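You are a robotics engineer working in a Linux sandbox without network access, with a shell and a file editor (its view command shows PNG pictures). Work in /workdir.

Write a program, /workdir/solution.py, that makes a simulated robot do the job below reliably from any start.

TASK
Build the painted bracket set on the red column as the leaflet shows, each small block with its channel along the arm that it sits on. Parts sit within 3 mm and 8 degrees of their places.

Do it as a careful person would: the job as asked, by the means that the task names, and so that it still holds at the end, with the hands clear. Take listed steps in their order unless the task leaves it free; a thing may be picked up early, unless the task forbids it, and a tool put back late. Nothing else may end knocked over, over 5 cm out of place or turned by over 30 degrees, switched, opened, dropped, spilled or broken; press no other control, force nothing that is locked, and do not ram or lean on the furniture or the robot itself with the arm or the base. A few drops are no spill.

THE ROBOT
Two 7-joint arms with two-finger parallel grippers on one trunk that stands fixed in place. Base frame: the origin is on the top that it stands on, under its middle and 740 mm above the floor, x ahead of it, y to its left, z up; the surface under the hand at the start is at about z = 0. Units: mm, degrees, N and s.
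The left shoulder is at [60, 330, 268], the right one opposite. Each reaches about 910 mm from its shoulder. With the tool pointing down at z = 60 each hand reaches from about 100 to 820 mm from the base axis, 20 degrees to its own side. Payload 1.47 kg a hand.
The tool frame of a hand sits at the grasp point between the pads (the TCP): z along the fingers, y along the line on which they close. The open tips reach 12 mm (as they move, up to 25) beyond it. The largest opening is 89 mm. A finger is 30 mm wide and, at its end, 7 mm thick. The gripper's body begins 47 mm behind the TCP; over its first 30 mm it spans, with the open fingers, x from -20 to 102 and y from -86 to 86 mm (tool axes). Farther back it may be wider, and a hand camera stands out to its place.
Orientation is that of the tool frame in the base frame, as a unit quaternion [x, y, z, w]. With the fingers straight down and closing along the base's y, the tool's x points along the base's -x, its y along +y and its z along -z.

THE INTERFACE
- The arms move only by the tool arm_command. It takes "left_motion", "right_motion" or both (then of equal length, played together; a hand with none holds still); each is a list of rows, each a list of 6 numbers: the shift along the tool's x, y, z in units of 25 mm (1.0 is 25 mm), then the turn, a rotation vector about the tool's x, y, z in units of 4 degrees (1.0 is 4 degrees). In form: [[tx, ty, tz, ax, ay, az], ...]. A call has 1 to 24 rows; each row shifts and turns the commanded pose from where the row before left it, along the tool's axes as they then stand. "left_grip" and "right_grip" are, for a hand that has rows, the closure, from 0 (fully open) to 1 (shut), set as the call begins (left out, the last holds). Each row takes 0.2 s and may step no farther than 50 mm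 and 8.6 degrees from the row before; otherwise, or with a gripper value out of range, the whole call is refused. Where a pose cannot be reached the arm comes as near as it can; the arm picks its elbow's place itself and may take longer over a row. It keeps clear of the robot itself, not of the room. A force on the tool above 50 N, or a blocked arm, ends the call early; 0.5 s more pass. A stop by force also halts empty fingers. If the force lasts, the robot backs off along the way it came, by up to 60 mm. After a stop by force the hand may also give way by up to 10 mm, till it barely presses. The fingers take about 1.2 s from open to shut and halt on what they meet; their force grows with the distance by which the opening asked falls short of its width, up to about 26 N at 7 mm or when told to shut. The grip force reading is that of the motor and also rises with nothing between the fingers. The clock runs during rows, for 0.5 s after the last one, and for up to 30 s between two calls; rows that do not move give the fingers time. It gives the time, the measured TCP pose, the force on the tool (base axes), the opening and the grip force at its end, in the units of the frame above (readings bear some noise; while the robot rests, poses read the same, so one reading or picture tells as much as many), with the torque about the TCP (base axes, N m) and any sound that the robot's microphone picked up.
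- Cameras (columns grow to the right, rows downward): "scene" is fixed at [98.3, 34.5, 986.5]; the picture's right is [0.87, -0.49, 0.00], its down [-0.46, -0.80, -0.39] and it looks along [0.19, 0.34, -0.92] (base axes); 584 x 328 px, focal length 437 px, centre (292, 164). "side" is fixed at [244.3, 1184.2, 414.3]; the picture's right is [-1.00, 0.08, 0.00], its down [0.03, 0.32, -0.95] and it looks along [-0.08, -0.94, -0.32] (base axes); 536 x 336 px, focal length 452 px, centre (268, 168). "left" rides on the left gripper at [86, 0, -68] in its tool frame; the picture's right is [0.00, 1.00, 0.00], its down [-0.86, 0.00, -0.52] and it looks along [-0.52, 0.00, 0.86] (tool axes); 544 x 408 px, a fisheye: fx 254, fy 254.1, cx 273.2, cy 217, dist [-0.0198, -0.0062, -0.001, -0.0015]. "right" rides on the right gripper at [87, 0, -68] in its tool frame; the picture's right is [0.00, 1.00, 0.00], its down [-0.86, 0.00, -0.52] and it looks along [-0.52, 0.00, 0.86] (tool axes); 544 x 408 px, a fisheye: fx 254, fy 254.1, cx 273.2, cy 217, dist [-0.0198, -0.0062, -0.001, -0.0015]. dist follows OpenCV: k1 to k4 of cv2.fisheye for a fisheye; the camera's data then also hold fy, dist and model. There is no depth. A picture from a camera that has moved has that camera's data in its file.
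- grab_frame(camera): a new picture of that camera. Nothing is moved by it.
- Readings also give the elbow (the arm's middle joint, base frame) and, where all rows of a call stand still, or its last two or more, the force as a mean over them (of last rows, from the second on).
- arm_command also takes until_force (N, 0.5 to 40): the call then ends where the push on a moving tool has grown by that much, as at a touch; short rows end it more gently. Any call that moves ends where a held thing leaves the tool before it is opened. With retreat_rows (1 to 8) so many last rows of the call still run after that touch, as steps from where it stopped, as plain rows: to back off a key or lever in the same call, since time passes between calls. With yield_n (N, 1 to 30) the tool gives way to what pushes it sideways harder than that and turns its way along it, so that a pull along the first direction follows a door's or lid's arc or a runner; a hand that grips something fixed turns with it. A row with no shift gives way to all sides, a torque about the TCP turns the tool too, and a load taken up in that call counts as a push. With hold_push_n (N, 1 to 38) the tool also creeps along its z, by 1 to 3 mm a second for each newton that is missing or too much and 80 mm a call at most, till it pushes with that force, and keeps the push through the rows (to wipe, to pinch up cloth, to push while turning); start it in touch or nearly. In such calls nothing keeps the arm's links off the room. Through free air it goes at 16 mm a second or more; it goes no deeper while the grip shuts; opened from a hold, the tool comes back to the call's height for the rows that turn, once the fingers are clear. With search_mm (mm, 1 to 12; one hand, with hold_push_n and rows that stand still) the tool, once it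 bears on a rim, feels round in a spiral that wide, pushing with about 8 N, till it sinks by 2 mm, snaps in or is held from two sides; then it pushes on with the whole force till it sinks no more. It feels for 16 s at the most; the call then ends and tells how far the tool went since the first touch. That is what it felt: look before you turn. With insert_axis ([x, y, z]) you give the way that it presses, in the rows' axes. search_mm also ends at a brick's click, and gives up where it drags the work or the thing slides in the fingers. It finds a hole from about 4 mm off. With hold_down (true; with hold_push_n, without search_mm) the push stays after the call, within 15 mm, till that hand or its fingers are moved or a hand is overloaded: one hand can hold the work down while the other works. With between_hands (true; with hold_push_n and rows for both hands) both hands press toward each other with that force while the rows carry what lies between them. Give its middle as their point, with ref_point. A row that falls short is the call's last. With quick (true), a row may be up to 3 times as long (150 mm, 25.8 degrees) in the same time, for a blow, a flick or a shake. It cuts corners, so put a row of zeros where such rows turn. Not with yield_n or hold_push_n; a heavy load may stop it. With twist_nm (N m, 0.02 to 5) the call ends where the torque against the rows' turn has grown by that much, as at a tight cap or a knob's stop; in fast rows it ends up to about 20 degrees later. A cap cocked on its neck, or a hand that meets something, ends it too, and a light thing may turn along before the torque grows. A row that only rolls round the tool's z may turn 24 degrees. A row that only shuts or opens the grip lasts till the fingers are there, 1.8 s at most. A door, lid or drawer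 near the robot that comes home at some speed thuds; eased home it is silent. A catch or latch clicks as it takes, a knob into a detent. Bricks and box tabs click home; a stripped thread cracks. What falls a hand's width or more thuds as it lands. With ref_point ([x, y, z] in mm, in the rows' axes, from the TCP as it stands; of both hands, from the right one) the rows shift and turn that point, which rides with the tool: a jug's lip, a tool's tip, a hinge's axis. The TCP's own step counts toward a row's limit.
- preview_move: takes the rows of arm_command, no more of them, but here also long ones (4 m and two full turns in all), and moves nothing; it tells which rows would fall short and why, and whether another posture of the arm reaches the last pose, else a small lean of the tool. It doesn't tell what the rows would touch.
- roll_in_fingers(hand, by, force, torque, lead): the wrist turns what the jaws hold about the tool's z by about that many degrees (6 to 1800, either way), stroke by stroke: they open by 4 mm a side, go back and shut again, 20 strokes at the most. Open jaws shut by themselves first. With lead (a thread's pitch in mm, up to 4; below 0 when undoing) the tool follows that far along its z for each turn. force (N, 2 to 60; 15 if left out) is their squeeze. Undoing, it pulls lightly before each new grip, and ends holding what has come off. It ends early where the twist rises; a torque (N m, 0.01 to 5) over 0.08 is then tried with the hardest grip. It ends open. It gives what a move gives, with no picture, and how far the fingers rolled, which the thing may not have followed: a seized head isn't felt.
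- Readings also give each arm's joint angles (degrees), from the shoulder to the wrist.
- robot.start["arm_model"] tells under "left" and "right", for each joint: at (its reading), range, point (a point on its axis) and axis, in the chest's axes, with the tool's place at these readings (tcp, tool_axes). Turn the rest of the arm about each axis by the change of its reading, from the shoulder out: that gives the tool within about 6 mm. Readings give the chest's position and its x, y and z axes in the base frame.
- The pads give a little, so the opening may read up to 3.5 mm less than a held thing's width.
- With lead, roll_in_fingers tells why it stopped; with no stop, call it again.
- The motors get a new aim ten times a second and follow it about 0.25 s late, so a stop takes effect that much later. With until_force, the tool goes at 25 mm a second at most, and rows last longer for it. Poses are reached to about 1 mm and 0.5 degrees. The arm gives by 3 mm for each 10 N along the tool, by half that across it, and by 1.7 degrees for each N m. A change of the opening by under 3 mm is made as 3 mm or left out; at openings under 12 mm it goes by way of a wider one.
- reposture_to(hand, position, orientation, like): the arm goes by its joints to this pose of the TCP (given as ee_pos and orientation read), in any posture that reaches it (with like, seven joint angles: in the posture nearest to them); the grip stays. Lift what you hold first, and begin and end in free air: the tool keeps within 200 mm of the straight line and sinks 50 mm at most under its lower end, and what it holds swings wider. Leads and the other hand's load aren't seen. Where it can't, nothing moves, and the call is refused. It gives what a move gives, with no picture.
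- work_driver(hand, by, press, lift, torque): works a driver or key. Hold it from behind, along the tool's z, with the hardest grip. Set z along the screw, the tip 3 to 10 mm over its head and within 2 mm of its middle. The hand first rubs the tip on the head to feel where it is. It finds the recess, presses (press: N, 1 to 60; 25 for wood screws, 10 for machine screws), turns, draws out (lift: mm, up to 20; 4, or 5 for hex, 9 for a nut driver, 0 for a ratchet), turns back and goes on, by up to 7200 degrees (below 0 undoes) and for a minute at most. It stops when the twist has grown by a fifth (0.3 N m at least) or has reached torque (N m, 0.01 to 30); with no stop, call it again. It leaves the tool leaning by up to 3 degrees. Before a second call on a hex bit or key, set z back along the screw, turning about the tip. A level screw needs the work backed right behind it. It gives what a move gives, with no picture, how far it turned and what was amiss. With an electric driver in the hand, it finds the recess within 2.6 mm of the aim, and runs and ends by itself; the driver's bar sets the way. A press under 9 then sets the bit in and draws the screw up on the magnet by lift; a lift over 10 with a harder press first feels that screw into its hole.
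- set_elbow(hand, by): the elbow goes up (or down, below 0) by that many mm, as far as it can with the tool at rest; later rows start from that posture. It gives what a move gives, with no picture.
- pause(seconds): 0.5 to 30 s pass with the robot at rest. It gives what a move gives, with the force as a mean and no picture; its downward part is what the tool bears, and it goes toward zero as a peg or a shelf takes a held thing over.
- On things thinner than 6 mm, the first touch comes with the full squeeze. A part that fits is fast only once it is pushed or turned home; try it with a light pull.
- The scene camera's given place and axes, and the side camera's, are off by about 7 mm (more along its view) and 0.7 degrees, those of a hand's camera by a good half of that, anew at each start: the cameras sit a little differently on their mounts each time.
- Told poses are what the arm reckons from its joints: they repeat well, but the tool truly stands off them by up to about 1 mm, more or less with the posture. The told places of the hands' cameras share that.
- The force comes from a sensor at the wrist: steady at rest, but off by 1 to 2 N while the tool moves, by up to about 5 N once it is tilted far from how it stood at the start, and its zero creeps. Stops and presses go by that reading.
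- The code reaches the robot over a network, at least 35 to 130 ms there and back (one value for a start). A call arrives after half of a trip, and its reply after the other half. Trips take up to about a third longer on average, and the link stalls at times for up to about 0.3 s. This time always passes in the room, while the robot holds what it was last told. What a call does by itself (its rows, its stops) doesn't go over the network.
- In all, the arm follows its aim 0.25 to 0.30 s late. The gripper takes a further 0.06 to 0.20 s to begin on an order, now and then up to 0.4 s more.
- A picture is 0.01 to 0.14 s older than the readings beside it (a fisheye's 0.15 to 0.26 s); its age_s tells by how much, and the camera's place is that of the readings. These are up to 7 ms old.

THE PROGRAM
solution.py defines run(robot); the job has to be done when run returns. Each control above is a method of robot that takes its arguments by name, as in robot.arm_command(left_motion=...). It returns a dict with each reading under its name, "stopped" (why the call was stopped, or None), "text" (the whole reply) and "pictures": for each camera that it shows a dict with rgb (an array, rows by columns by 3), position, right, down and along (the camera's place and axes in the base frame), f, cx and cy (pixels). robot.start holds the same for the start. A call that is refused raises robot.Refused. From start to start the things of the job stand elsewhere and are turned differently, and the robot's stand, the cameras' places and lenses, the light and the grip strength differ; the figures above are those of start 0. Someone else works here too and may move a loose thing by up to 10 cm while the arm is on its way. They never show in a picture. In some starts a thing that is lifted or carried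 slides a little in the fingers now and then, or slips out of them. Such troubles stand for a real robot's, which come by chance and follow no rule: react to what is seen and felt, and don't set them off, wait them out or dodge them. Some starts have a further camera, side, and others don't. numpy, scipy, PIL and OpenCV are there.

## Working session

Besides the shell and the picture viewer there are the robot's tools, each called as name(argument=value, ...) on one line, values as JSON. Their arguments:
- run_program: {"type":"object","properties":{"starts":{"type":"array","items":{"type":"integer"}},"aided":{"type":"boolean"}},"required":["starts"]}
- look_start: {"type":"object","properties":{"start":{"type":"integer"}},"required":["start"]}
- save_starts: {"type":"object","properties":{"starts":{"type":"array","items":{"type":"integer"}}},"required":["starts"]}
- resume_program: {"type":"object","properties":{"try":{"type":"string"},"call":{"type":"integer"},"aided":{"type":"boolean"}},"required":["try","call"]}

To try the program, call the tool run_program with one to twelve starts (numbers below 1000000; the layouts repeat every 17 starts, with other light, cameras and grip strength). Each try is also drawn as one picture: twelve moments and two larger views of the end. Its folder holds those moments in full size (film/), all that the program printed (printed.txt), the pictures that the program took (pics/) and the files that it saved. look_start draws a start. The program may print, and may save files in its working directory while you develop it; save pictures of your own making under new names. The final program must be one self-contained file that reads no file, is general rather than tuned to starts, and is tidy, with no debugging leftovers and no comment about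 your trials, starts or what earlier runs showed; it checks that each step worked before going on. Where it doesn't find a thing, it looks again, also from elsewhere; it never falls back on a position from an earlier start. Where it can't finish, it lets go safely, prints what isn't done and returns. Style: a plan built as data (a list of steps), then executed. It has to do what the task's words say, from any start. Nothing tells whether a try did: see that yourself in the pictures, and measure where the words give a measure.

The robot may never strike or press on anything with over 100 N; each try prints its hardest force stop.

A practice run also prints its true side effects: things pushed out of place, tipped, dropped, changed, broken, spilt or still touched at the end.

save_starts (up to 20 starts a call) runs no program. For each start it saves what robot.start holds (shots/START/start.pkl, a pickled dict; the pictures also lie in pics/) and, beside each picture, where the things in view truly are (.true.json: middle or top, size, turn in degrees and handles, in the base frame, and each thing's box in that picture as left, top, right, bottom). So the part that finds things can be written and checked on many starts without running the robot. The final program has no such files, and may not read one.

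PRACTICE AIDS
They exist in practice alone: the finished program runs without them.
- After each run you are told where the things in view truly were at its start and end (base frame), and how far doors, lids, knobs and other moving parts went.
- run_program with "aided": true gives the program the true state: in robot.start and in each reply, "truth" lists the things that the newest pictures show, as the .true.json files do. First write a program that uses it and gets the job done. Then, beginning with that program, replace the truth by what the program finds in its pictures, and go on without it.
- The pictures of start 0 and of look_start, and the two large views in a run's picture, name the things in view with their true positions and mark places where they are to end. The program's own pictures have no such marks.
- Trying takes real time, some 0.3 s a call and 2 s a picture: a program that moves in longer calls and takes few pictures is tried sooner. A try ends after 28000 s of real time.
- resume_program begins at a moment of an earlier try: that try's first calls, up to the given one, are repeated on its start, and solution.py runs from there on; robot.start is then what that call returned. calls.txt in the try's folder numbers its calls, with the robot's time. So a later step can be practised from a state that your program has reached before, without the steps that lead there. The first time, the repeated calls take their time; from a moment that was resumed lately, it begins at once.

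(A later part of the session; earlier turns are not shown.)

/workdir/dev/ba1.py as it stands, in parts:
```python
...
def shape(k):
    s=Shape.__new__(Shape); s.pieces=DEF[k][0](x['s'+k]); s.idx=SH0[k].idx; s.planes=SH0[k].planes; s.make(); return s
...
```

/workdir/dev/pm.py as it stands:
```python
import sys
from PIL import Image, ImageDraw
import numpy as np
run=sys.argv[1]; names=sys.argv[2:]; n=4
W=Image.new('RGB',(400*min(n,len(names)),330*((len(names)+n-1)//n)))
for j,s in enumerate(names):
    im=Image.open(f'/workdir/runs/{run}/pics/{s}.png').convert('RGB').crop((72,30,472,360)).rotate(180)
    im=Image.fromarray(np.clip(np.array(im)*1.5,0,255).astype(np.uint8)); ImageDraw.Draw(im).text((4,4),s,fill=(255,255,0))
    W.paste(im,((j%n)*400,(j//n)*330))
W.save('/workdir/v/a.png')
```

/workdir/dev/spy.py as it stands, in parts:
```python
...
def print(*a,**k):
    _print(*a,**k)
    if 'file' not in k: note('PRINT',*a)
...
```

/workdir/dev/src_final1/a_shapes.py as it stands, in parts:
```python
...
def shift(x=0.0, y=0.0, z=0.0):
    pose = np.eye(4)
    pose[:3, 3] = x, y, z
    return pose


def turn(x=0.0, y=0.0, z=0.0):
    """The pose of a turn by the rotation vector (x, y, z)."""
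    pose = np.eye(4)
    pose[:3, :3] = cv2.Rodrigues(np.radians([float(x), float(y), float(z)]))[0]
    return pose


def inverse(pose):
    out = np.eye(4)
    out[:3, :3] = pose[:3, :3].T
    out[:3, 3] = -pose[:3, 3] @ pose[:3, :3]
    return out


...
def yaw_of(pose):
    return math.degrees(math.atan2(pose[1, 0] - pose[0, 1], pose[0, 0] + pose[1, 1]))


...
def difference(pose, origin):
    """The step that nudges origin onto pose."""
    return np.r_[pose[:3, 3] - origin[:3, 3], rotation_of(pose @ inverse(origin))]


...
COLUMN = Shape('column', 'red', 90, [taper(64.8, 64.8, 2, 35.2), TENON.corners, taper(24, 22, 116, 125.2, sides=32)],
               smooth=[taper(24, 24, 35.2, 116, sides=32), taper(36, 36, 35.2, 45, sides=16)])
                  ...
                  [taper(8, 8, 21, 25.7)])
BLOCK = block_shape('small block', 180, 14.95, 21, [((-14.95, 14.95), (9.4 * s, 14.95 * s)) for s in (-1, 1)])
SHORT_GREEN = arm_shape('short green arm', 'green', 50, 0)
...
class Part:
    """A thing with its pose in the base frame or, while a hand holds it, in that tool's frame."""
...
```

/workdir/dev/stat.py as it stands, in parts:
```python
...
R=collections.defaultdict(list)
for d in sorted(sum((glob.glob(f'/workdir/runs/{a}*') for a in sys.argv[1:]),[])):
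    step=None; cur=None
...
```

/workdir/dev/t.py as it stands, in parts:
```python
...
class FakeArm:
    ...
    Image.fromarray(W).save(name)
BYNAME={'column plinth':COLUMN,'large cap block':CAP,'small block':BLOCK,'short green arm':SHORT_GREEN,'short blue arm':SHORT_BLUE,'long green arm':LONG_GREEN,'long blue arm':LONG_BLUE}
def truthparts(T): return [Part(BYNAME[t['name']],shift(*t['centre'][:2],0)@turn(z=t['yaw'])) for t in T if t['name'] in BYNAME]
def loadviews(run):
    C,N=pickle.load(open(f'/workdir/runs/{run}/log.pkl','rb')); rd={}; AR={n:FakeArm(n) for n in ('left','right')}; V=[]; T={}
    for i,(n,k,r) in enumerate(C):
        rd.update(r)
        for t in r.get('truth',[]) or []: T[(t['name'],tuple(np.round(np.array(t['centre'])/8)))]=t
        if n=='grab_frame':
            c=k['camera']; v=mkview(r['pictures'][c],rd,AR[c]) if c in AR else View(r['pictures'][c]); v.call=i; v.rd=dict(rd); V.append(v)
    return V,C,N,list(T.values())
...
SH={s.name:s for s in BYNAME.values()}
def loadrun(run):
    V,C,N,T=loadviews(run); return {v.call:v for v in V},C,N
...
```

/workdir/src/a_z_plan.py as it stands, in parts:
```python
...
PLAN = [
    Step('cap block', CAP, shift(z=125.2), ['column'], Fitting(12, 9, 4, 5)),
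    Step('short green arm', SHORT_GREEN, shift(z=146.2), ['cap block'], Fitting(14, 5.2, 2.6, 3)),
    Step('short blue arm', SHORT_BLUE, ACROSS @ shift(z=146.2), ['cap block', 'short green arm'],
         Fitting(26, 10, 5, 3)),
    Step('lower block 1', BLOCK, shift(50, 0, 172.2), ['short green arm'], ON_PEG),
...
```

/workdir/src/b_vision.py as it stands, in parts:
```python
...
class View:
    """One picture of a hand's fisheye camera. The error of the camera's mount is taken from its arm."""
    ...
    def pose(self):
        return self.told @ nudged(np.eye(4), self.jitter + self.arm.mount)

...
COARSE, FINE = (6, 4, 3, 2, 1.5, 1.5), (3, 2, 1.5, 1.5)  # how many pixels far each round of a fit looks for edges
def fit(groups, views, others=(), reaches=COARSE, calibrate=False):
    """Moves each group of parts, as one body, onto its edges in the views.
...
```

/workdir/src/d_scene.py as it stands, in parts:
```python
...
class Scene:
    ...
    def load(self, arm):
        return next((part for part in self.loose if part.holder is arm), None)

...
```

```bash
cd /workdir && cat src/c_arm.py src/d_scene.py
```

```text
# ---------------------------------------------------------------- the arms

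class Trouble(Exception):
    """A step did not go as planned."""


class Chain:
    """An arm's kinematics, from the model that the robot tells."""

    def __init__(self, model, chest):
        self.at, self.limits = np.array(model['at']), np.array(model['range'])
        self.points = place(chest, model['point'])
        self.axes = np.array(model['axis']) @ chest[:3, :3].T
        self.axes /= norm(self.axes)[:, None]
        self.tool = shift(*place(chest, model['tcp']))
        self.tool[:3, :3] = Rotation.from_matrix(chest[:3, :3] @ np.array(model['tool_axes']).T).as_matrix()
        self.shoulder = self.points[0]
        self.sense = np.sign(self.axes[0, 2])

    def frames(self, joints):
        """The tool's pose, and a point on each joint's axis with that axis."""
        moved, points, axes = np.eye(4), np.empty((7, 3)), np.empty((7, 3))
        for i, (point, axis) in enumerate(zip(self.points, self.axes)):
            points[i], axes[i] = moved[:3, :3] @ point + moved[:3, 3], moved[:3, :3] @ axis
            swing = turn(*axis * (joints[i] - self.at[i]))
            swing[:3, 3] = point - swing[:3, :3] @ point
            moved = moved @ swing
        return moved @ self.tool, points, axes

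    def solve(self, pose, joints, locked=()):
        """The joint angles nearest to the given ones that reach the pose, or None."""
        joints, free = np.array(joints, float), [i for i in range(7) if i not in locked]
        for _ in range(25):
            tool, points, axes = self.frames(joints)
            error = difference(pose, tool) * (1, 1, 1, 4, 4, 4)
            if norm(error) < 0.5:
                return joints
            slopes = np.c_[np.radians(np.cross(axes, tool[:3, 3] - points)), 4 * axes][free].T
            step = slopes.T @ np.linalg.solve(slopes @ slopes.T + 1e-3 * np.eye(6), error)
            joints[free] += step / max(1, np.abs(step).max() / 20)
        return None

    def margin(self, joints):
        """How far the joint nearest to an end of its range is from it."""
        return np.minimum(joints - self.limits[:, 0], self.limits[:, 1] - joints).min()

    def links(self, joints):
        """The tool's pose, and balls (x, y, z, radius) that fill the arm's near and far half."""
        tool, points, axes = self.frames(joints)
        shoulder, top, elbow, wrist, flange = points[[1, 2, 3, 5, 6]]
        at_shoulder, at_elbow, at_wrist = axes[[1, 3, 5]] * self.sense
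        upper, fore = (top - shoulder) / 293, axes[4] * self.sense
        near = [beads(53, 1, shoulder * (1, 1, 0.15), shoulder * (1, 1, 0.22)),
                beads(43, 6, shoulder * (1, 1, 0.35), shoulder),
                beads(47, 3, shoulder, shoulder + 78 * at_shoulder, shoulder + 78 * at_shoulder + 110 * upper,
                      shoulder + 120 * upper),
                beads(48, 4, shoulder + 160 * upper, top)]
        far = [beads(48, 3, elbow, elbow - 75 * at_elbow, wrist - 280 * fore - 70 * at_elbow, wrist - 270 * fore),
               beads(46, 3, wrist - 230 * fore, wrist - 160 * fore),
               beads(38, 3, wrist - 140 * fore, wrist - 80 * fore - 60 * at_wrist, wrist - 60 * at_wrist),
               beads(42, 3, wrist + 15 * at_wrist, flange - 110 * tool[:3, 2], flange)]
        return tool, np.vstack(near), np.vstack(far)

    def polar(self, pose):
        """Distance and bearing from the shoulder, height, lean (2) and roll: 0 with the camera outward."""
        x, y = pose[:2, 3] - self.shoulder[:2]
        bearing = math.degrees(math.atan2(y, x))
        axis = np.array([pose[2, 1], -pose[2, 0]])
        lean = axis / (norm(axis) + 1e-12) * math.degrees(math.atan2(norm(axis), -pose[2, 2]))
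        level = turn(z=-bearing) @ pose @ turn(*lean)
        roll = math.degrees(math.atan2(level[1, 0], level[0, 0]))
        return np.array([math.hypot(x, y), bearing, pose[2, 3], *lean, roll])

    def from_polar(self, values):
        distance, bearing, height, lean_x, lean_y, roll = values
        return (shift(*self.shoulder[:2], height) @ turn(z=bearing) @ shift(distance)
                @ turn(z=roll + 180) @ FINGERS_DOWN @ turn(-lean_x, -lean_y))

    def posture(self, pose):
        """The joint angles, elbow up, for the pose; None where they do not reach it."""
        distance, bearing, _, _, _, roll = self.polar(pose)
        home = np.array([bearing * self.sense, 0, 0, 125, 0, 55, -roll * self.sense])
        joints = self.solve(pose, home, locked=(2,)) if distance < 850 else None
        return joints if joints is not None and self.margin(joints) > 2 and joints[3] > 35 and joints[5] > 8 else None


def line(start, goal, step=40):
    """A straight way in rows that the arm takes."""
    change = difference(goal, start)
    count = max(1, math.ceil(norm(change[:3]) / step), math.ceil(norm(change[3:]) / 8))
    return [nudged(start, change * (i + 1) / count) for i in range(count)]


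class Arm:
    """One arm with its gripper and camera. Both arms share one record of the latest readings."""

    def __init__(self, robot, name, readings):
        self.robot, self.name, self.readings = robot, name, readings
        chest = shift(*readings['chest position'])
        chest[:3, :3] = Rotation.from_matrix(np.array(readings['chest axes']).T).as_matrix()
        self.chain = Chain(readings['arm_model'][name], chest)
        self.aim = self.pose
        self.mount = np.zeros(6)
        self.side = np.sign(self.chain.shoulder[1])
        self.rest = self.chain.from_polar([330, 85 * self.side, 350, 0, 0, 0])
        self.space = self.resting_space = self.space_of(self.chain.posture(self.rest), 89)

    def space_of(self, joints, opening):
        """Balls that the other arm has to keep out of."""
        tool, near, far = self.chain.links(joints)
        hand = [carried(tool, balls) for balls in gripper_balls(round(opening))]
        return np.r_[near + (0, 0, 0, 30), np.vstack([far, *hand]) + (0, 0, 0, 20)]

    @contextmanager
    def staying(self, joints=None):
        """Keeps this arm in that posture, or where it is, instead of at rest while the other one works."""
        joints = self.readings[f'{self.name}_joint angles'] if joints is None else joints
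        self.space = self.space_of(joints, self.opening)
        try:
            yield
        finally:
            self.space = self.resting_space

    @property
    def pose(self):
        pose = shift(*self.readings[f'{self.name}_ee_pos'])
        pose[:3, :3] = Rotation.from_quat(self.readings[f'{self.name}_orientation']).as_matrix()
        return pose

    @property
    def opening(self):
        return self.readings[f'{self.name}_grip_width']

    @property
    def support(self):
        """The upward force on the tool."""
        return self.readings[f'{self.name}_force'][2]

    def order(self, control, **arguments):
        try:
            reply = getattr(self.robot, control)(**arguments)
        except self.robot.Refused as refusal:
            raise Trouble(f'the {self.name} arm refused: {refusal}') from None
        self.readings.update(reply)
        return reply

    def rows(self, poses):
        steps = [inverse(a) @ b for a, b in zip([self.aim, *poses], poses)]
        return [np.r_[step[:3, 3] / 25, rotation_of(step) / 4].tolist() for step in steps]

    def play(self, poses, opening=None, **options):
        """Goes through the poses. Returns why it ended early, or None."""
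        if opening is not None:
            options[f'{self.name}_grip'] = float(np.clip(1 - opening / 89, 0, 1))
        for first in range(0, len(poses), 24):
            batch = poses[first:first + 24]
            reply = self.order('arm_command', **{f'{self.name}_motion': self.rows(batch)}, **options)
            self.aim = batch[-1]
            error = difference(self.pose, self.aim)
            if reply['stopped'] or 'out of reach' in reply['text'] or norm(error[:3]) > 6:
                self.aim = self.pose
                return reply['stopped'] or 'out of reach'
        return None

    def go(self, poses, **options):
        reason = self.play(poses, **options)
        if reason:
            raise Trouble(f'the {self.name} arm did not arrive: {reason}')

    def move(self, goal, step=40):
        self.go(line(self.aim, goal, step))

    def swing(self, goal):
        """Goes to the goal joint by joint, ending with the elbow up."""
        reply = self.order('reposture_to', hand=self.name, position=goal[:3, 3].tolist(),
                           orientation=Rotation.from_matrix(goal[:3, :3]).as_quat().tolist(),
                           like=self.chain.posture(goal).tolist())
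        self.aim = self.pose if reply['stopped'] else goal
        if reply['stopped']:
            raise Trouble(f'the {self.name} arm did not arrive: {reply["stopped"]}')

    def grip(self, opening):
        self.play([self.aim], opening)

    def settle(self, goal):
        """Each move lands a little differently: hops till the tool stands close enough to the goal."""
        bias = np.zeros(6)
        for _ in range(4):
            aim = nudged(goal, -bias)
            self.go([*line(self.aim, raised(aim, 2), 10), aim, aim])
            error = difference(self.pose, goal)
            if norm(error[:2]) < 0.4 and abs(error[5]) < 0.3:
                return
            bias[[0, 1, 5]] += 0.6 * error[[0, 1, 5]]

    def rise_to(self, height, step, **options):
        """Goes straight up or down to that height. Returns why it ended early, or None."""
        return self.play(line(self.aim, raised(self.aim, height - self.aim[2, 3]), step), **options)

    def feel_down(self, careful, lowest, push):
        """Sinks, step by step from the careful height on, till it bears with that force. Tells whether it does."""
        self.go([self.aim] * 4)
        free = self.support
        self.rise_to(careful, 2, until_force=6)
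        self.go([self.aim] * 4)
        while self.support - free < push and self.aim[2, 3] > lowest:
            self.go([raised(self.aim, -1.5)] * 4)
        return self.support - free >= push

    def look(self):
        self.play([self.aim])
        return View(self.robot.grab_frame(camera=self.name)['pictures'][self.name], self)


# ---------------------------------------------------------------- planning

# A grip: the tool's pose in the part's frame, the part's width between the pads, the opening to take it with,
# and the pose in which it can set the part down.
Grip = namedtuple('Grip', 'hold width opening cost rest')
Choice = namedtuple('Choice', 'cost part arm grip direct')
Push = namedtuple('Push', 'cost arm start end')

# For each shape: its width between the pads, and (offset toward the camera, height of the tips, cost).
FINGER_PLACES = {
    CAP: (56, [(0, 10, 0)]),
    BLOCK: (30, [(0, 3.3, 0)]),
    SHORT_GREEN: (18, [(0, 16.5, 0), (28, 16.5, 1), (-28, 16.5, 1), (46, 8, 2), (-46, 8, 2)]),
    SHORT_BLUE: (18, [(28, 16.5, 0), (-28, 16.5, 0), (46, 8, 1.5), (-46, 8, 1.5)]),
    LONG_GREEN: (18, [(0, 14, 0), (28, 23, 1), (60, 18, 3), (-60, 18, 3)]),
    LONG_BLUE: (18, [(28, 23, 0), (60, 18, 3), (-60, 18, 3)]),
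}
TILTS = (0, -12, 12, -20, 20, -25, 25, -30, 30, -35, 35, 45)
OPEN_TO_TAKE, OPEN_TO_LEAVE = 20, 10
RELAY_COST = 6
BETWEEN_PADS = np.array([1, 0, 1, 0, 1, 0])


@lru_cache
def upright_grips(shape):
    """The ways to hold a part from above."""
    width, places = FINGER_PLACES[shape]
    ways = []
    for (along, height, cost), yaw, tilt in itertools.product(places, range(0, 360, 90 if width > 20 else 180), TILTS):
        rise = 15.5 * math.sin(math.radians(abs(tilt)))
        hold = turn(z=yaw) @ shift(-along, 0, height + rise) @ backed(FINGERS_DOWN @ turn(y=tilt), finger_reach(width))
        if height + 2 * rise < shape.high[2] + 5:
            ways.append(Grip(hold, width, width + OPEN_TO_TAKE, cost + abs(tilt) / 10, np.eye(4)))
    return ways


@lru_cache
def all_round_grips(shape):
    """The ways to hold a part from any side. The nearer to upright one can set it down, the cheaper it is."""
    if shape.colour == 'gold':
        tilts = range(-180, 180, 15)
        pinches = [(shift(z=0.7 * shape.high[2]) @ turn(z=yaw), FINGER_PLACES[shape][0]) for yaw in range(0, 360, 90)]
    else:
        tilts, (near, far) = (0, -20, 20, 35), (25, 42) if shape.high[0] < 80 else (56, 60)
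        pinches = [(shift(end * along, 0, shape.high[2] - 19.5) @ turn(x=roll) @ turn(z=yaw), width)
                   for roll, width, along in ((0, 18, far), (90, 26, near), (-90, 26, near), (180, 18, near))
                   for end in (-1, 1) for yaw in (0, 180)]
    ways = []
    for (pinch, width), tilt, depth, room in itertools.product(pinches, tilts, (5, 0), (OPEN_TO_TAKE, OPEN_TO_LEAVE)):
        hold = pinch @ backed(FINGERS_DOWN @ turn(y=tilt), finger_reach(width) - depth)
        rest = turn(*rotation_of(FINGERS_DOWN @ turn(y=np.clip(tilt, -30, 45)) @ inverse(hold)))
        rest = turn(z=-yaw_of(rest)) @ rest
        cost = lean_of(rest) / 10 + (5 - depth) / 4 + (OPEN_TO_TAKE - room) / 6
        ways.append(Grip(hold, width, width + room, cost, raised(rest, -Part(shape, rest).foot)))
    return ways


def grips(part):
    """The ways to take a part as it lies, cheapest first."""
    if part.standing:
        ways = upright_grips(part.shape)
    else:
        slants = [(grip, 180 - lean_of(part.pose @ grip.hold)) for grip in all_round_grips(part.shape)]
        ways = [grip._replace(cost=grip.cost + slant / 25) for grip, slant in slants if slant < 62]
    return sorted(ways, key=lambda grip: grip.cost)


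def alike(shape, pose):
    """The poses in which the shape looks the same as in this one."""
    return [pose @ turn(z=yaw) for yaw in range(0, 360, shape.period)]


class Scene:
    """What is known of the table, and which ways the arms can take over it."""

    def __init__(self, arms):
        self.arms, self.room = arms, Room()
        self.loose, self.built, self.foreseen = [], {}, []
        self.outline = None
        self.failures = []
        self.shoulders = [arm.chain.shoulder for arm in arms]
        self.stands = np.vstack([POST[:6], *(beads(63, 6, top * (1, 1, 0), top) for top in self.shoulders)])

    @property
    def parts(self):
        return self.loose + list(self.built.values())

    @property
    def column(self):
        return self.built['column']

    def besides(self, part):
        return [other for other in self.parts if other is not part]

    def neighbours(self, parts, reach):
        """The loose parts within that reach of one of these, nearest first."""
        gaps = {other: min((other.gap(place(part.pose, part.shape.points)) for part in parts if part is not other),
                           default=math.inf) for other in self.loose}
        return sorted((other for other in gaps if gaps[other] < reach), key=gaps.get)

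    def other(self, arm):
        return self.arms[arm is self.arms[0]]

    def load(self, arm):
        return next((part for part in self.loose if part.holder is arm), None)

    @contextmanager
    def foreseeing(self, shape):
        """Counts all as built that comes before the last part of that shape. Gives that part's place."""
        last = max(i for i, step in enumerate(PLAN) if step.shape is shape)
        self.foreseen = [Part(step.shape, self.column.pose @ step.place)
                         for step in PLAN[:last] if step.name not in self.built]
        try:
            yield self.column.pose @ PLAN[last].place
        finally:
            self.foreseen = []

    def map_room(self, views):
        """Notes the room that the views show to be free, and the stretch of table that the kit lies on."""
        self.room.carve(views, self.parts, self.stands)
        corners = [place(part.pose, part.shape.corners) for part in self.parts]
        self.outline = ConvexHull(np.vstack(corners + self.shoulders)[:, :2])

    def clearance(self, balls, spared=()):
        """How near the balls come to the table, its far edge or a part."""
        gap = (np.minimum(balls[:, 2], FAR_EDGE - balls[:, 0]) - balls[:, 3]).min()
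        for part in self.parts + self.foreseen:
            if part.holder is None and part not in spared:
                close = balls[norm(balls[:, :3] - part.middle) < part.shape.radius + balls[:, 3] + 12]
                if len(close):
                    gap = min(gap, part.gap(close[:, :3], close[:, 3]))
        return gap

    def risk(self, arm, joints, opening, spared=(), load=None, margin=0.0):
        """Infinite where the arm would touch the robot or a part; else it grows near them and near the unseen."""
        if joints is None:
            return math.inf
        tool, near, far = arm.chain.links(joints)
        fingers, body = (carried(tool, balls) for balls in gripper_balls(round(opening)))
        outer = np.r_[fingers, body]
        if load:
            fingers = np.r_[fingers, as_balls(place(tool @ load.pose, load.shape.points[::8]))]
        moving = np.r_[fingers, body, far]
        to_robot = min(gap_between(outer, near) - 28, gap_between(np.r_[fingers, body], near) - 10,
                       gap_between(moving, POST) - 14, gap_between(moving, self.other(arm).space))
        moving[:, 3] += margin + np.r_[np.full(len(fingers), 0.3), np.full(len(body) + len(far), 2.0)]
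        halves = np.split(moving, [len(fingers)])
        to_fingers, to_body = (self.clearance(balls, spared) for balls in halves)
        if min(to_robot, to_fingers, to_body) < 0:
            return math.inf
        nearness = max(0, 2 - to_fingers) * 1.5 + (max(0, 12 - to_body) / 5) ** 2 + (max(0, 18 - to_robot) / 9) ** 2
        unseen = sum(max(0, 5 - self.room.gap(balls)) / 5 for balls in halves)
        strain = max(0, 20 - arm.chain.margin(joints)) / 30 + max(0, 65 - joints[3]) / 15 + max(0, 25 - joints[5]) / 8
        return nearness + unseen + strain

    def passing_risk(self, arm, pose, margin):
        """The risk of the pose for the hand as it is, with its load."""
        return self.risk(arm, arm.chain.posture(pose), arm.opening, (), self.load(arm), margin)

    def work_risk(self, arm, pose, opening, spared=()):
        """The risk of coming to the pose along the fingers."""
        risk = 0
        for distance in (0, 22, 45):
            if risk < math.inf:
                risk = max(risk, self.risk(arm, arm.chain.posture(backed(pose, distance)), opening, spared))
        return risk

    def best_hold(self, arm, poses, grip, spared=()):
        """Of these poses of a held part, the one that is safest to set it down in, with its risk."""
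        return min(((self.work_risk(arm, pose @ grip.hold, grip.width + OPEN_TO_LEAVE, spared), pose)
                    for pose in poses), key=lambda entry: entry[0])

    def mistrust(self, pose):
        """The added cost of a pose of the tool at which something has gone wrong before."""
        return sum(5 for failed in self.failures if norm(difference(pose, failed)) < 12)

    def choose(self, candidates, goal, limit=math.inf):
        """Which part to take, with which arm and how, to bring it to the goal, if any, or at least nearer."""
        best = Choice(limit, None, None, None, False)
        for rank, part in enumerate(candidates):
            for grip, arm in itertools.product(grips(part), self.arms):
                pose = part.pose @ grip.hold
                cost = grip.cost + 8 * rank + self.mistrust(pose)
                if cost < best.cost:
                    cost += self.work_risk(arm, pose, grip.opening, [part])
                if cost < best.cost:
                    onward = RELAY_COST
                    if goal is not None:
                        onward = grip.cost + self.best_hold(arm, alike(part.shape, goal), grip, [part])[0]
                    cost += min(onward, RELAY_COST)
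                    if cost < best.cost:
                        cost += self.way_up(arm, backed(pose, 45), 300, grip.opening, None)[0]
                    if cost < best.cost:
                        best = Choice(cost, part, arm, grip, onward < RELAY_COST)
        return best if best.part else None

    def meeting(self, giver, grip):
        """Where and how the other hand can take the held part by a grip that is a quarter turn nearer to upright."""
        taker, shape = self.other(giver), self.load(giver).shape
        best = Choice(math.inf, None, taker, None, False)
        for second in all_round_grips(shape):
            first_axis, second_axis = grip.hold[:3, 2], second.hold[:3, 2]
            if (abs(lean_of(grip.rest) - lean_of(second.rest) - 90) > 10 or grip.hold[0, 3] * second.hold[0, 3] > 0
                    or second.cost > lean_of(second.rest) / 10):
                continue
            level = turn(x=180 + math.degrees(math.atan2(*(first_axis + second_axis)[1:])))
            for z, x, y, yaw in itertools.product((150, 330), (300, 400, 500), (0, -120, 120), range(0, 360, 30)):
                pose, risk = shift(x, y, z) @ turn(z=yaw) @ level, z / 300
                if risk >= best.cost or (pose @ grip.hold)[1, 2] * giver.side > -0.4:
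                    continue
                joints = giver.chain.posture(pose @ grip.hold)
                risk += self.risk(giver, joints, grip.width, (), self.load(giver), 20) + self.mistrust(pose @ grip.hold)
                if risk < best.cost:
                    with giver.staying(joints):
                        risk += self.work_risk(taker, pose @ second.hold, second.opening)
                if risk < best.cost:
                    best = Choice(risk, Part(shape, pose), taker, second, False)
        if not best.part:
            raise Trouble(f'the hands cannot meet to turn the {shape.name}')
        return best

    def is_clear(self, points, margin):
        """Whether the points lie about on the kit's stretch of table, with that margin to everything."""
        balls, sides = as_balls(points), self.outline.equations
        outside = points[:, :2] @ sides[:, :2].T + sides[:, 2]
        return (outside.max() < 50 - 2 * margin and outside.mean(0).max() < -10
                and self.room.gap(balls) > margin - 5 and gap_between(balls, POST) > 30
                and all(part.gap(points) > margin for part in self.parts if part.holder is None))

    def clearing(self, arm, grip, goal):
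        """A free place on the table to set the held part down, from which it can be taken to the goal."""
        shape = self.load(arm).shape
        low, high = self.outline.min_bound, self.outline.max_bound
        grid = np.array(list(itertools.product(*(np.arange(a, b, 25) for a, b in zip(low, high)), [0])))
        grid = grid[np.argsort(norm(grid - arm.pose[:3, 3]))]
        for limit, margin in ((1.5, 25), (RELAY_COST, 25), (RELAY_COST, 12), (math.inf, 12), (math.inf, 4)):
            for middle, yaw in itertools.product(grid, range(0, 360, 45 if margin > 20 else 30)):
                upright = shift(*middle) @ turn(z=yaw)
                rest = upright @ grip.rest
                if (self.is_clear(place(rest, shape.points[::8]), margin)
                        and self.best_hold(arm, [raised(rest, 5)], grip)[0] < limit
                        and (limit == math.inf or self.choose([Part(shape, upright)], goal, limit))):
                    return rest
        raise Trouble(f'there is no free place for the {shape.name}')

    def push_ways(self, part):
        """The bearings and distances that bring the part over the table, past all else, to where it has room."""
        def gaps(points):
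            return np.array([self.room.depth_at(points).min(), gap_between(as_balls(points), self.stands) - 40,
                             *(other.gap(points) for other in self.besides(part))])

        points = place(part.pose, part.shape.points[::4])
        least = gaps(points).clip(max=0) - 1
        for bearing in range(0, 360, 15):
            for distance in range(5, 190, 5):
                moved = gaps(points + turn(z=bearing)[:3, 0] * distance)
                if any(moved < least):
                    break
                if moved.min() > 25 and distance >= 40:
                    yield bearing, distance
                    break

    def push_for(self, part):
        """How shut fingers can push the part to where it has room; None if they cannot."""
        best = Push(math.inf, None, None, None)
        leans = [(0, 0), *itertools.product((20, 35), range(0, 360, 90))]
        for bearing, distance in self.push_ways(part):
            frame = shift(*part.middle[:2]) @ turn(z=bearing)
            points = place(inverse(frame) @ part.pose, part.shape.points)
            back = points[np.abs(points[:, 1]) < 16, 0].min() - 22
            for arm, yaw, (lean, side) in itertools.product(self.arms, range(0, 360, 90), leans):
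                tip = shift(back, 0, max(0, part.foot) + 4 + lean / 4) @ turn(*turn(z=side)[:3, 0] * lean) @ turn(z=yaw)
                start, end = (frame @ shift(along) @ tip @ backed(FINGERS_DOWN, finger_reach(0))
                              for along in (0, distance + 12))
                cost = distance / 50 + lean / 20 + self.mistrust(start)
                if cost < best.cost:
                    cost += self.work_risk(arm, start, 0)
                if cost < best.cost:
                    cost += max(self.work_risk(arm, end, 0, [part]),
                                *(self.risk(arm, arm.chain.posture(pose), 0, [part]) for pose in line(start, end, 15)))
                if cost < best.cost:
                    best = Push(cost, arm, start, end)
        return best if best.arm else None

    def way_out(self, arm):
        """The pose high over the table to which the gripper has most room from where it is."""
        balls, rise = np.vstack(gripper_balls(round(arm.opening))), max(20, 380 - arm.aim[2, 3])
        tops = [shift(*arm.aim[:2, 2] * -slant, rise) @ arm.aim for slant in (0, 100, 200)]
        gaps = [min(20, *(self.clearance(carried(pose, balls)) for pose in line(arm.aim, top, 20))) for top in tops]
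        return tops[np.argmax(gaps)]

    def way_up(self, arm, pose, height, opening, load):
        """The safest pose at that height that a straight way joins with this one, with its risk."""
        chain, best = arm.chain, (math.inf, None)
        above = raised(pose, height - pose[2, 3])
        distance, bearing = chain.polar(pose)[:2]
        outward = turn(z=bearing)[:3, 0] * (np.clip(distance, 280, 560) - distance)
        slant = pose[:3, 2] * (-150, -150, 0)
        offsets = [(0, 0, 0), outward, slant, (70, 0, 0), (150, 0, 0), (100, 120, 0), (100, -120, 0), (-100, 0, 0)]
        for extra, offset in enumerate(offsets):
            via = shift(*offset) @ above
            risk = 0.05 * extra + self.risk(arm, chain.posture(via), opening, (), load, 18)
            for count, step in enumerate(line(pose, via, 15)[1:-1]):
                if risk < best[0]:
                    joints = chain.posture(step)
                    passing = self.risk(arm, joints, opening, (), load, min(6, 2 * count))
                    if passing == math.inf:
                        passing = 8 + self.risk(arm, joints, opening, (), load)
                    risk = max(risk, 0.3 * passing)
            if risk < best[0]:
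                best = (risk, via)
        return best

    def route(self, arm, goal, opening, load=None):
        """The poses on a clear way to the goal, no higher than need be: up, and round the shoulder. None if none."""
        chain, best = arm.chain, (math.inf, None)
        lowest = max(125, arm.aim[2, 3], goal[2, 3])
        for height in np.arange(lowest, max(lowest, 380) + 1, 35):
            detour = (height - lowest) / 200
            if detour >= best[0]:
                break
            risks, ends = zip(*(self.way_up(arm, end, height, opening, load) for end in (arm.aim, goal)))
            if max(risks) + detour >= best[0]:
                continue
            first, last = (chain.polar(end) for end in ends)
            count = math.ceil(max(2, abs(last[0] - first[0]) / 220, abs(last[1] - first[1]) / 60))
            for bulge in (0, 70, 140, -70):
                vias = [chain.from_polar(first + (last - first) * share + (bulge * (0 < share < 1), 0, 0, 0, 0, 0))
                        for share in np.linspace(0, 1, count + 1)]
                risk = detour + abs(bulge) / 500 + max(*risks, self.swing_risk(arm, vias, opening, load))
                if risk < best[0]:
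                    best = (risk, vias)
                if risk < detour + max(risks) + 0.1:
                    break
        return best[1]

    def swing_risk(self, arm, vias, opening, load):
        """The risk of going through the poses joint by joint."""
        postures, risk = [arm.chain.posture(via) for via in vias], 0
        if any(joints is None for joints in postures):
            return math.inf
        for first, last in zip(postures, postures[1:]):
            change = last - first
            for share in np.linspace(0, 1, 2 + int(np.abs(change).max() / 15 + np.abs(change[:4]).max() / 4)):
                if risk < math.inf:
                    risk = max(risk, self.risk(arm, first + change * share, opening, (), load, 18))
        return risk
```

```bash
cd /workdir && cat > dev/off.py <<'E'
exec(open('/workdir/dev/t.py').read())
import json,os
def offline(run,ref):
    """views of a final-build run from its saved pictures; mounts from a dev run of the same start"""
    V,C,N=loadrun(ref); n0=[n for n in N if n[1]=='prepare'][0]
    AR={h:FakeArm(h) for h in ('left','right')}; rel={}
    for h,m in zip(('left','right'),n0[2]): AR[h].mount=m.copy()
    for v in V.values(): rel[v.arm.name]=inverse(v.tool)@v.told
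    out={}
    for f in sorted(glob.glob(f'/workdir/runs/{run}/pics/*.json')):
        k,h=os.path.basename(f)[:-5].split('_')
        if h not in AR or int(k)==0: continue
        d=json.load(open(f)); d['rgb']=np.array(Image.open(f[:-5]+'.png').convert('RGB'))
        a=AR[h]; a.pose=np.eye(4); a.opening=40; v=View(d,a); v.tool=v.told@inverse(rel[h]); out[int(k)]=v
    return dict(sorted(out.items())),[Part(SH[a],b.copy()) for a,b,h in n0[3]]
E
cat > /tmp/o1.py <<'E'
exec(open('/workdir/dev/off.py').read())
V,P=offline('029_start200','030_start200'); col=P[-1]; print(col.shape.name,col.pose[:3,3],yaw_of(col.pose))
base=shift(333,15)@turn(z=84)
def meas(calls,n):
    vs=[V[c] for c in calls]; parts=[Part(COLUMN,base.copy())]+[Part(s.shape,base@s.place) for s in PLAN[:n]]
    o=[]
    for i,p in enumerate(parts):
        if p.shape is BLOCK: continue
        a,=fit([([p],(2,2,1,.3,.3,3))],vs,parts,COARSE); d=difference(p.pose,base@([np.eye(4)]+[s.place for s in PLAN])[i])
        o.append(f'{p.shape.name[:7]} {a:.2f} ({d[0]:.1f} {d[1]:.1f} {d[2]:.1f}) yaw {d[5]:.1f}')
    print(calls,' | '.join(o))
for calls,n in [((283,287),0),((311,314),1),((345,349,352),1),((376,379),2),((408,412,415),2),((442,446),3),((476,479),3),((499,502),4),((532,535),4),((555,558),5),((581,584),5),((624,627),5),((641,647,653),5),((666,672,678),5),((814,818),5),((837,840),6),((863,867),6),((886,889),7),((912,916,920),7),((942,945),8),((1010,1013),9),((1028,1034,1040),9),((1046,1052,1058),9)]: meas(calls,n)
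E
OMP_NUM_THREADS=1 python /tmp/o1.py; python dev/pm.py 029_start200 283_left 287_left 311_left 314_left 376_right 379_right 442_left 446_left 555_left 558_left 581_left 584_left 624_left 627_left 737_left 740_left
```

```text
column [333.49  14.18   0.18] 83.7150362538644
(283, 287) column 0.83 (0.4 -0.2 -0.1) yaw -0.3
(311, 314) column 0.83 (0.4 -0.3 -0.4) yaw -0.3 | cap blo 0.91 (0.5 -0.7 0.2) yaw -0.2
(345, 349, 352) column 0.84 (0.2 -1.6 0.2) yaw -0.3 | cap blo 0.74 (0.1 -1.5 0.4) yaw -0.2
(376, 379) column 0.92 (0.2 -1.2 0.2) yaw -0.3 | cap blo 0.91 (0.1 -1.5 0.0) yaw 0.2 | short g 0.78 (-0.2 -1.7 0.4) yaw 0.2
(408, 412, 415) column 0.75 (0.4 -0.5 -0.2) yaw -0.2 | cap blo 0.68 (0.5 -0.8 0.0) yaw 0.2 | short g 0.75 (0.3 -1.2 -0.1) yaw 0.3
(442, 446) column 0.99 (0.4 -0.4 -0.1) yaw -0.2 | cap blo 0.83 (0.7 -0.9 0.2) yaw -0.1 | short g 0.87 (0.4 -1.2 -0.1) yaw -0.1 | short b 0.98 (0.8 -1.0 0.1) yaw 0.2
(476, 479) column 0.83 (-0.0 -1.6 -0.3) yaw -0.3 | cap blo 0.77 (0.4 -1.2 0.2) yaw -0.3 | short g 0.61 (0.2 -1.0 0.8) yaw -0.3 | short b 0.78 (0.5 -1.3 -0.1) yaw 0.1
(499, 502) column 0.79 (-0.0 -1.4 0.3) yaw -0.4 | cap blo 0.92 (0.4 -1.3 0.3) yaw -0.4 | short g 0.89 (0.3 -1.8 0.3) yaw -0.2 | short b 0.92 (0.6 -1.3 0.3) yaw -0.1
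(532, 535) column 0.95 (0.4 0.3 0.1) yaw -0.3 | cap blo 0.74 (0.4 -0.8 0.5) yaw -0.1 | short g 0.58 (0.3 -0.8 0.4) yaw -0.0 | short b 0.79 (0.5 -0.4 0.0) yaw 0.1
(555, 558) column 0.97 (0.5 0.4 -0.1) yaw -0.3 | cap blo 0.97 (0.5 -0.8 0.6) yaw -0.1 | short g 0.76 (0.5 0.3 0.2) yaw -0.2 | short b 0.94 (0.6 -0.8 0.1) yaw -0.1
(581, 584) column 0.92 (0.2 -0.3 0.0) yaw -0.2 | cap blo 0.94 (0.9 -0.5 0.8) yaw -0.2 | short g 0.70 (1.2 -1.3 -0.4) yaw -0.2 | short b 0.93 (1.2 -0.7 0.4) yaw -0.2
(624, 627) column 0.87 (0.2 -0.3 -0.3) yaw -0.3 | cap blo 0.93 (0.6 -0.4 0.5) yaw -2.5 | short g 0.74 (0.7 -1.2 0.1) yaw -2.7 | short b 0.57 (0.3 -0.4 0.7) yaw -2.8
(641, 647, 653) column 0.90 (0.2 -1.8 0.7) yaw -0.2 | cap blo 0.83 (0.2 -1.2 0.1) yaw -2.7 | short g 0.66 (0.2 -1.3 0.1) yaw -2.7 | short b 0.59 (0.2 -1.2 -0.3) yaw -3.0
(666, 672, 678) column 0.85 (0.8 -0.7 0.2) yaw -0.3 | cap blo 0.88 (0.6 -0.5 0.3) yaw -2.8 | short g 0.75 (0.4 -0.9 -0.5) yaw -2.6 | short b 0.65 (0.2 -0.5 0.2) yaw -3.1
(814, 818) column 0.91 (-0.0 -0.2 -0.0) yaw -0.1 | cap blo 0.92 (0.1 -0.2 0.5) yaw -2.6 | short g 0.70 (0.6 0.4 -0.8) yaw -2.6 | short b 0.91 (0.3 -0.2 0.4) yaw -2.8
(837, 840) column 0.86 (0.1 0.1 0.8) yaw -0.2 | cap blo 0.90 (0.4 -0.0 0.1) yaw -2.4 | short g 0.56 (0.5 -0.1 -0.4) yaw -2.6 | short b 0.93 (0.7 -0.1 0.1) yaw -2.9
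(863, 867) column 0.94 (0.1 -0.4 -0.5) yaw -0.3 | cap blo 0.81 (0.7 -0.6 0.4) yaw -2.5 | short g 0.54 (0.3 -0.4 -0.4) yaw -2.5 | short b 0.72 (0.5 -0.4 -0.1) yaw -3.0
(886, 889) column 0.91 (0.3 -0.3 -0.3) yaw -0.3 | cap blo 0.93 (0.7 -0.5 0.4) yaw -2.3 | short g 0.75 (0.2 -0.3 -0.5) yaw -2.4 | short b 0.97 (-1.1 -0.0 -0.7) yaw -2.5
(912, 916, 920) column 0.42 (0.3 -0.2 0.1) yaw -0.2 | cap blo 0.59 (0.2 -0.2 -0.0) yaw -2.6 | short g 0.48 (0.4 0.3 -0.3) yaw -2.7 | short b 0.42 (-0.1 -0.1 0.5) yaw -2.5
(942, 945) column 0.91 (0.5 -0.3 0.2) yaw -0.3 | cap blo 0.95 (0.4 -0.2 0.4) yaw -2.5 | short g 0.00 (0.0 0.0 0.0) yaw 0.0 | short b 0.52 (0.2 -0.1 0.3) yaw -2.5 | long gr 0.26 (-0.3 -0.5 0.5) yaw 0.0
(1010, 1013) column 0.84 (0.2 -1.4 0.5) yaw -0.5 | cap blo 0.87 (0.0 -0.9 0.3) yaw -2.2 | short g 0.28 (0.1 -0.2 0.0) yaw -2.4 | short b 0.00 (0.0 0.0 0.0) yaw 0.0 | long gr 0.77 (-0.8 -1.5 0.8) yaw -3.0 | long bl 0.46 (-0.3 -0.0 0.3) yaw -1.3
(1028, 1034, 1040) column 0.90 (0.7 -0.7 0.2) yaw -0.4 | cap blo 0.78 (0.6 -0.5 0.4) yaw -3.0 | short g 0.50 (-0.2 0.4 -0.0) yaw -0.9 | short b 0.33 (-0.4 -0.5 -0.1) yaw -2.4 | long gr 0.42 (-1.1 -1.1 0.3) yaw -1.0 | long bl 0.73 (0.1 -1.1 0.5) yaw -3.1
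(1046, 1052, 1058) column 0.87 (0.8 -0.5 0.2) yaw -0.2 | cap blo 0.90 (0.6 -0.3 -0.1) yaw -3.0 | short g 0.44 (0.4 0.1 0.1) yaw -2.1 | short b 0.37 (0.3 -0.5 -0.0) yaw -2.2 | long gr 0.79 (0.1 -1.2 0.1) yaw -3.1 | long bl 0.87 (-0.1 -0.9 0.8) yaw -3.1
```

View /workdir/v/a.png

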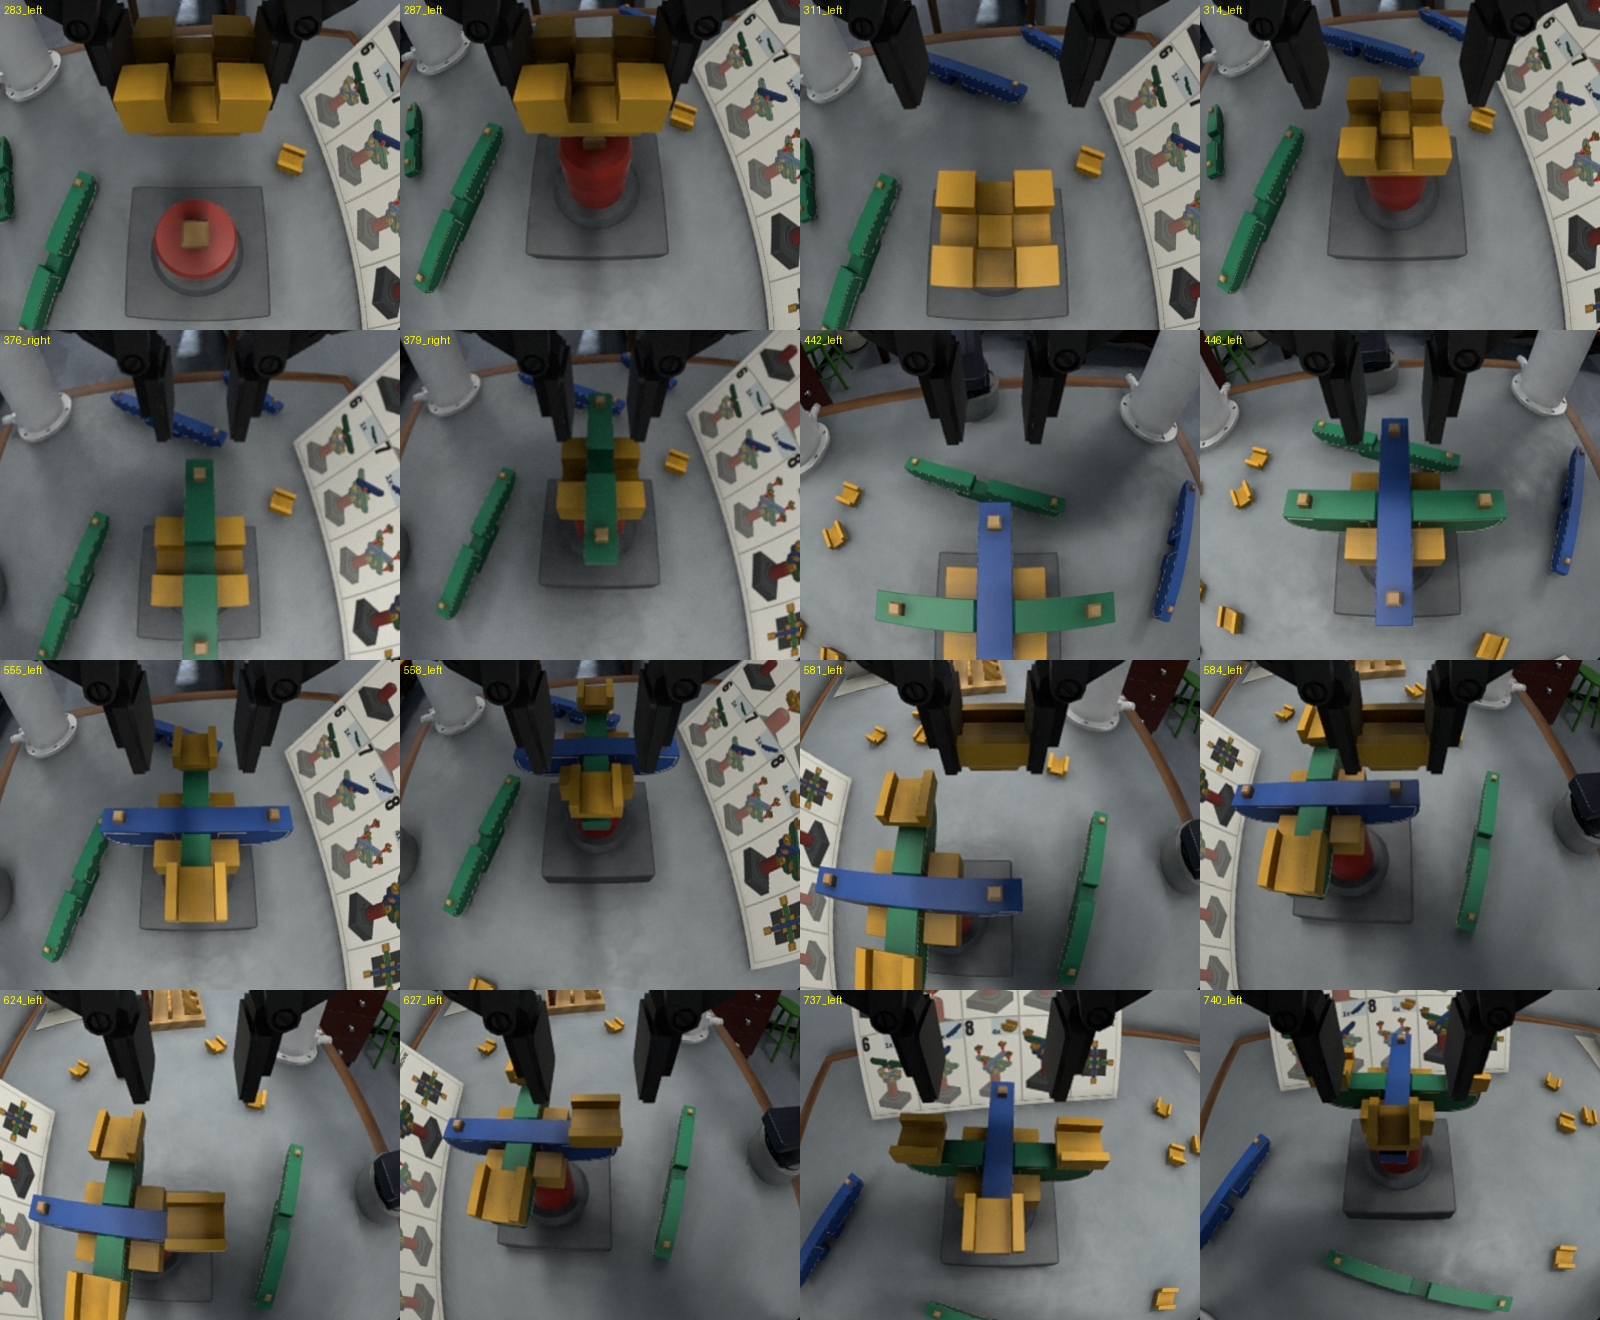

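```bash
cd /workdir && python dev/pm.py 029_start200 1663_left 1666_left 1687_left 1693_left 1725_left 1728_left 1753_right 1759_right 1803_right 1806_right 1824_left 1827_left 1850_right 1939_left 1960_right 1994_left; cat > dev/fin.py <<'E'
"""fin.py RUNS..: true errors at the end, in the plinth's frame (aided dev runs)"""
import sys,glob,pickle,numpy as np
for d in sorted(sum((glob.glob(f'/workdir/runs/{a}*') for a in sys.argv[1:]),[])):
    C,N=pickle.load(open(d+'/log.pkl','rb'))
    T=[r['truth'] for n,k,r in C if n=='grab_frame' and r.get('truth')]
    col=[t for tt in T for t in tt if t['name']=='column plinth'][-1]; last={}
    for tt in T[-3:]:
        for t in tt:
            if t['centre'][2]>130 and t['name'].endswith(('block','arm')):
                q=complex(*np.subtract(t['centre'],col['centre'])[:2])*np.exp(-1j*np.radians(col['yaw']))
                r=0 if t['name']!='small block' else 50 if t['centre'][2]<200 else 90
                k=min(range(4),key=lambda k:abs(q-r*1j**k)) if r else 0
                last[(t['name'],r,k)]=(abs(q-r*1j**k),(t['yaw']-col['yaw']+45)%90-45)
    print(d.split('/')[-1],len(last),'worst %.1f'%max(v[0] for v in last.values()),' '.join(f'{k[0][:7]} {v[1]:+.1f}' for k,v in sorted(last.items()) if not k[1]))
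E
OMP_NUM_THREADS=1 python dev/fin.py 024 025 030
```

```text
024_start68 13 worst 1.4 large c +0.0 long bl +0.0 long gr +0.0 short b +0.0 short g +0.0
024_start69 13 worst 1.7 large c +1.0 long bl +1.0 long gr +1.0 short b +1.0 short g +1.0
024_start70 13 worst 3.5 large c +1.0 long bl +1.0 long gr +1.0 short b +1.0 short g +1.0
024_start71 13 worst 2.0 large c +0.0 long bl +0.0 long gr +0.0 short b +0.0 short g +0.0
024_start72 13 worst 1.2 large c +0.0 long bl +0.0 long gr +0.0 short b +0.0 short g +0.0
024_start73 13 worst 1.1 large c +0.0 long bl +0.0 long gr +0.0 short b +0.0 short g +0.0
024_start74 13 worst 1.0 large c +0.0 long bl +0.0 long gr +0.0 short b +0.0 short g +0.0
024_start75 13 worst 1.4 large c +0.0 long bl +0.0 long gr +0.0 short b -1.0 short g -1.0
024_start76 13 worst 2.4 large c +0.0 long bl +0.0 long gr +0.0 short b +0.0 short g +0.0
024_start77 13 worst 1.4 large c +0.0 long bl +0.0 long gr +0.0 short b +0.0 short g +0.0
024_start78 13 worst 2.7 large c -1.0 long bl -1.0 long gr -1.0 short b -1.0 short g -1.0
024_start79 13 worst 2.4 large c +0.0 long bl +1.0 long gr +0.0 short b +0.0 short g +0.0
025_start100 13 worst 1.4 large c +0.0 long bl +1.0 long gr +1.0 short b +1.0 short g +0.0
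025_start101 13 worst 3.0 large c -2.0 long bl -2.0 long gr -2.0 short b -2.0 short g -2.0
025_start80 13 worst 1.6 large c +0.0 long bl +0.0 long gr +0.0 short b -1.0 short g +0.0
025_start81 13 worst 0.8 large c +0.0 long bl +0.0 long gr +0.0 short b +0.0 short g +0.0
025_start82 13 worst 1.7 large c +0.0 long bl +0.0 long gr +0.0 short b +0.0 short g +0.0
025_start83 13 worst 2.2 large c -1.0 long bl -1.0 long gr -1.0 short b -1.0 short g -1.0
025_start84 13 worst 1.4 large c -1.0 long bl -1.0 long gr -1.0 short b -1.0 short g -1.0
025_start85 13 worst 1.0 large c +0.0 long bl +0.0 long gr +0.0 short b +0.0 short g +0.0
025_start86 13 worst 1.3 large c +0.0 long bl +0.0 long gr +0.0 short b +0.0 short g +0.0
025_start88 13 worst 1.0 large c +0.0 long bl +0.0 long gr +0.0 short b +0.0 short g +0.0
025_start92 13 worst 1.9 large c +0.0 long bl +0.0 long gr +0.0 short b +0.0 short g -1.0
025_start96 13 worst 1.4 large c +0.0 long bl +0.0 long gr +0.0 short b +0.0 short g +0.0
030_start200 13 worst 1.5 large c +0.0 long bl +0.0 long gr +0.0 short b +0.0 short g +0.0
```

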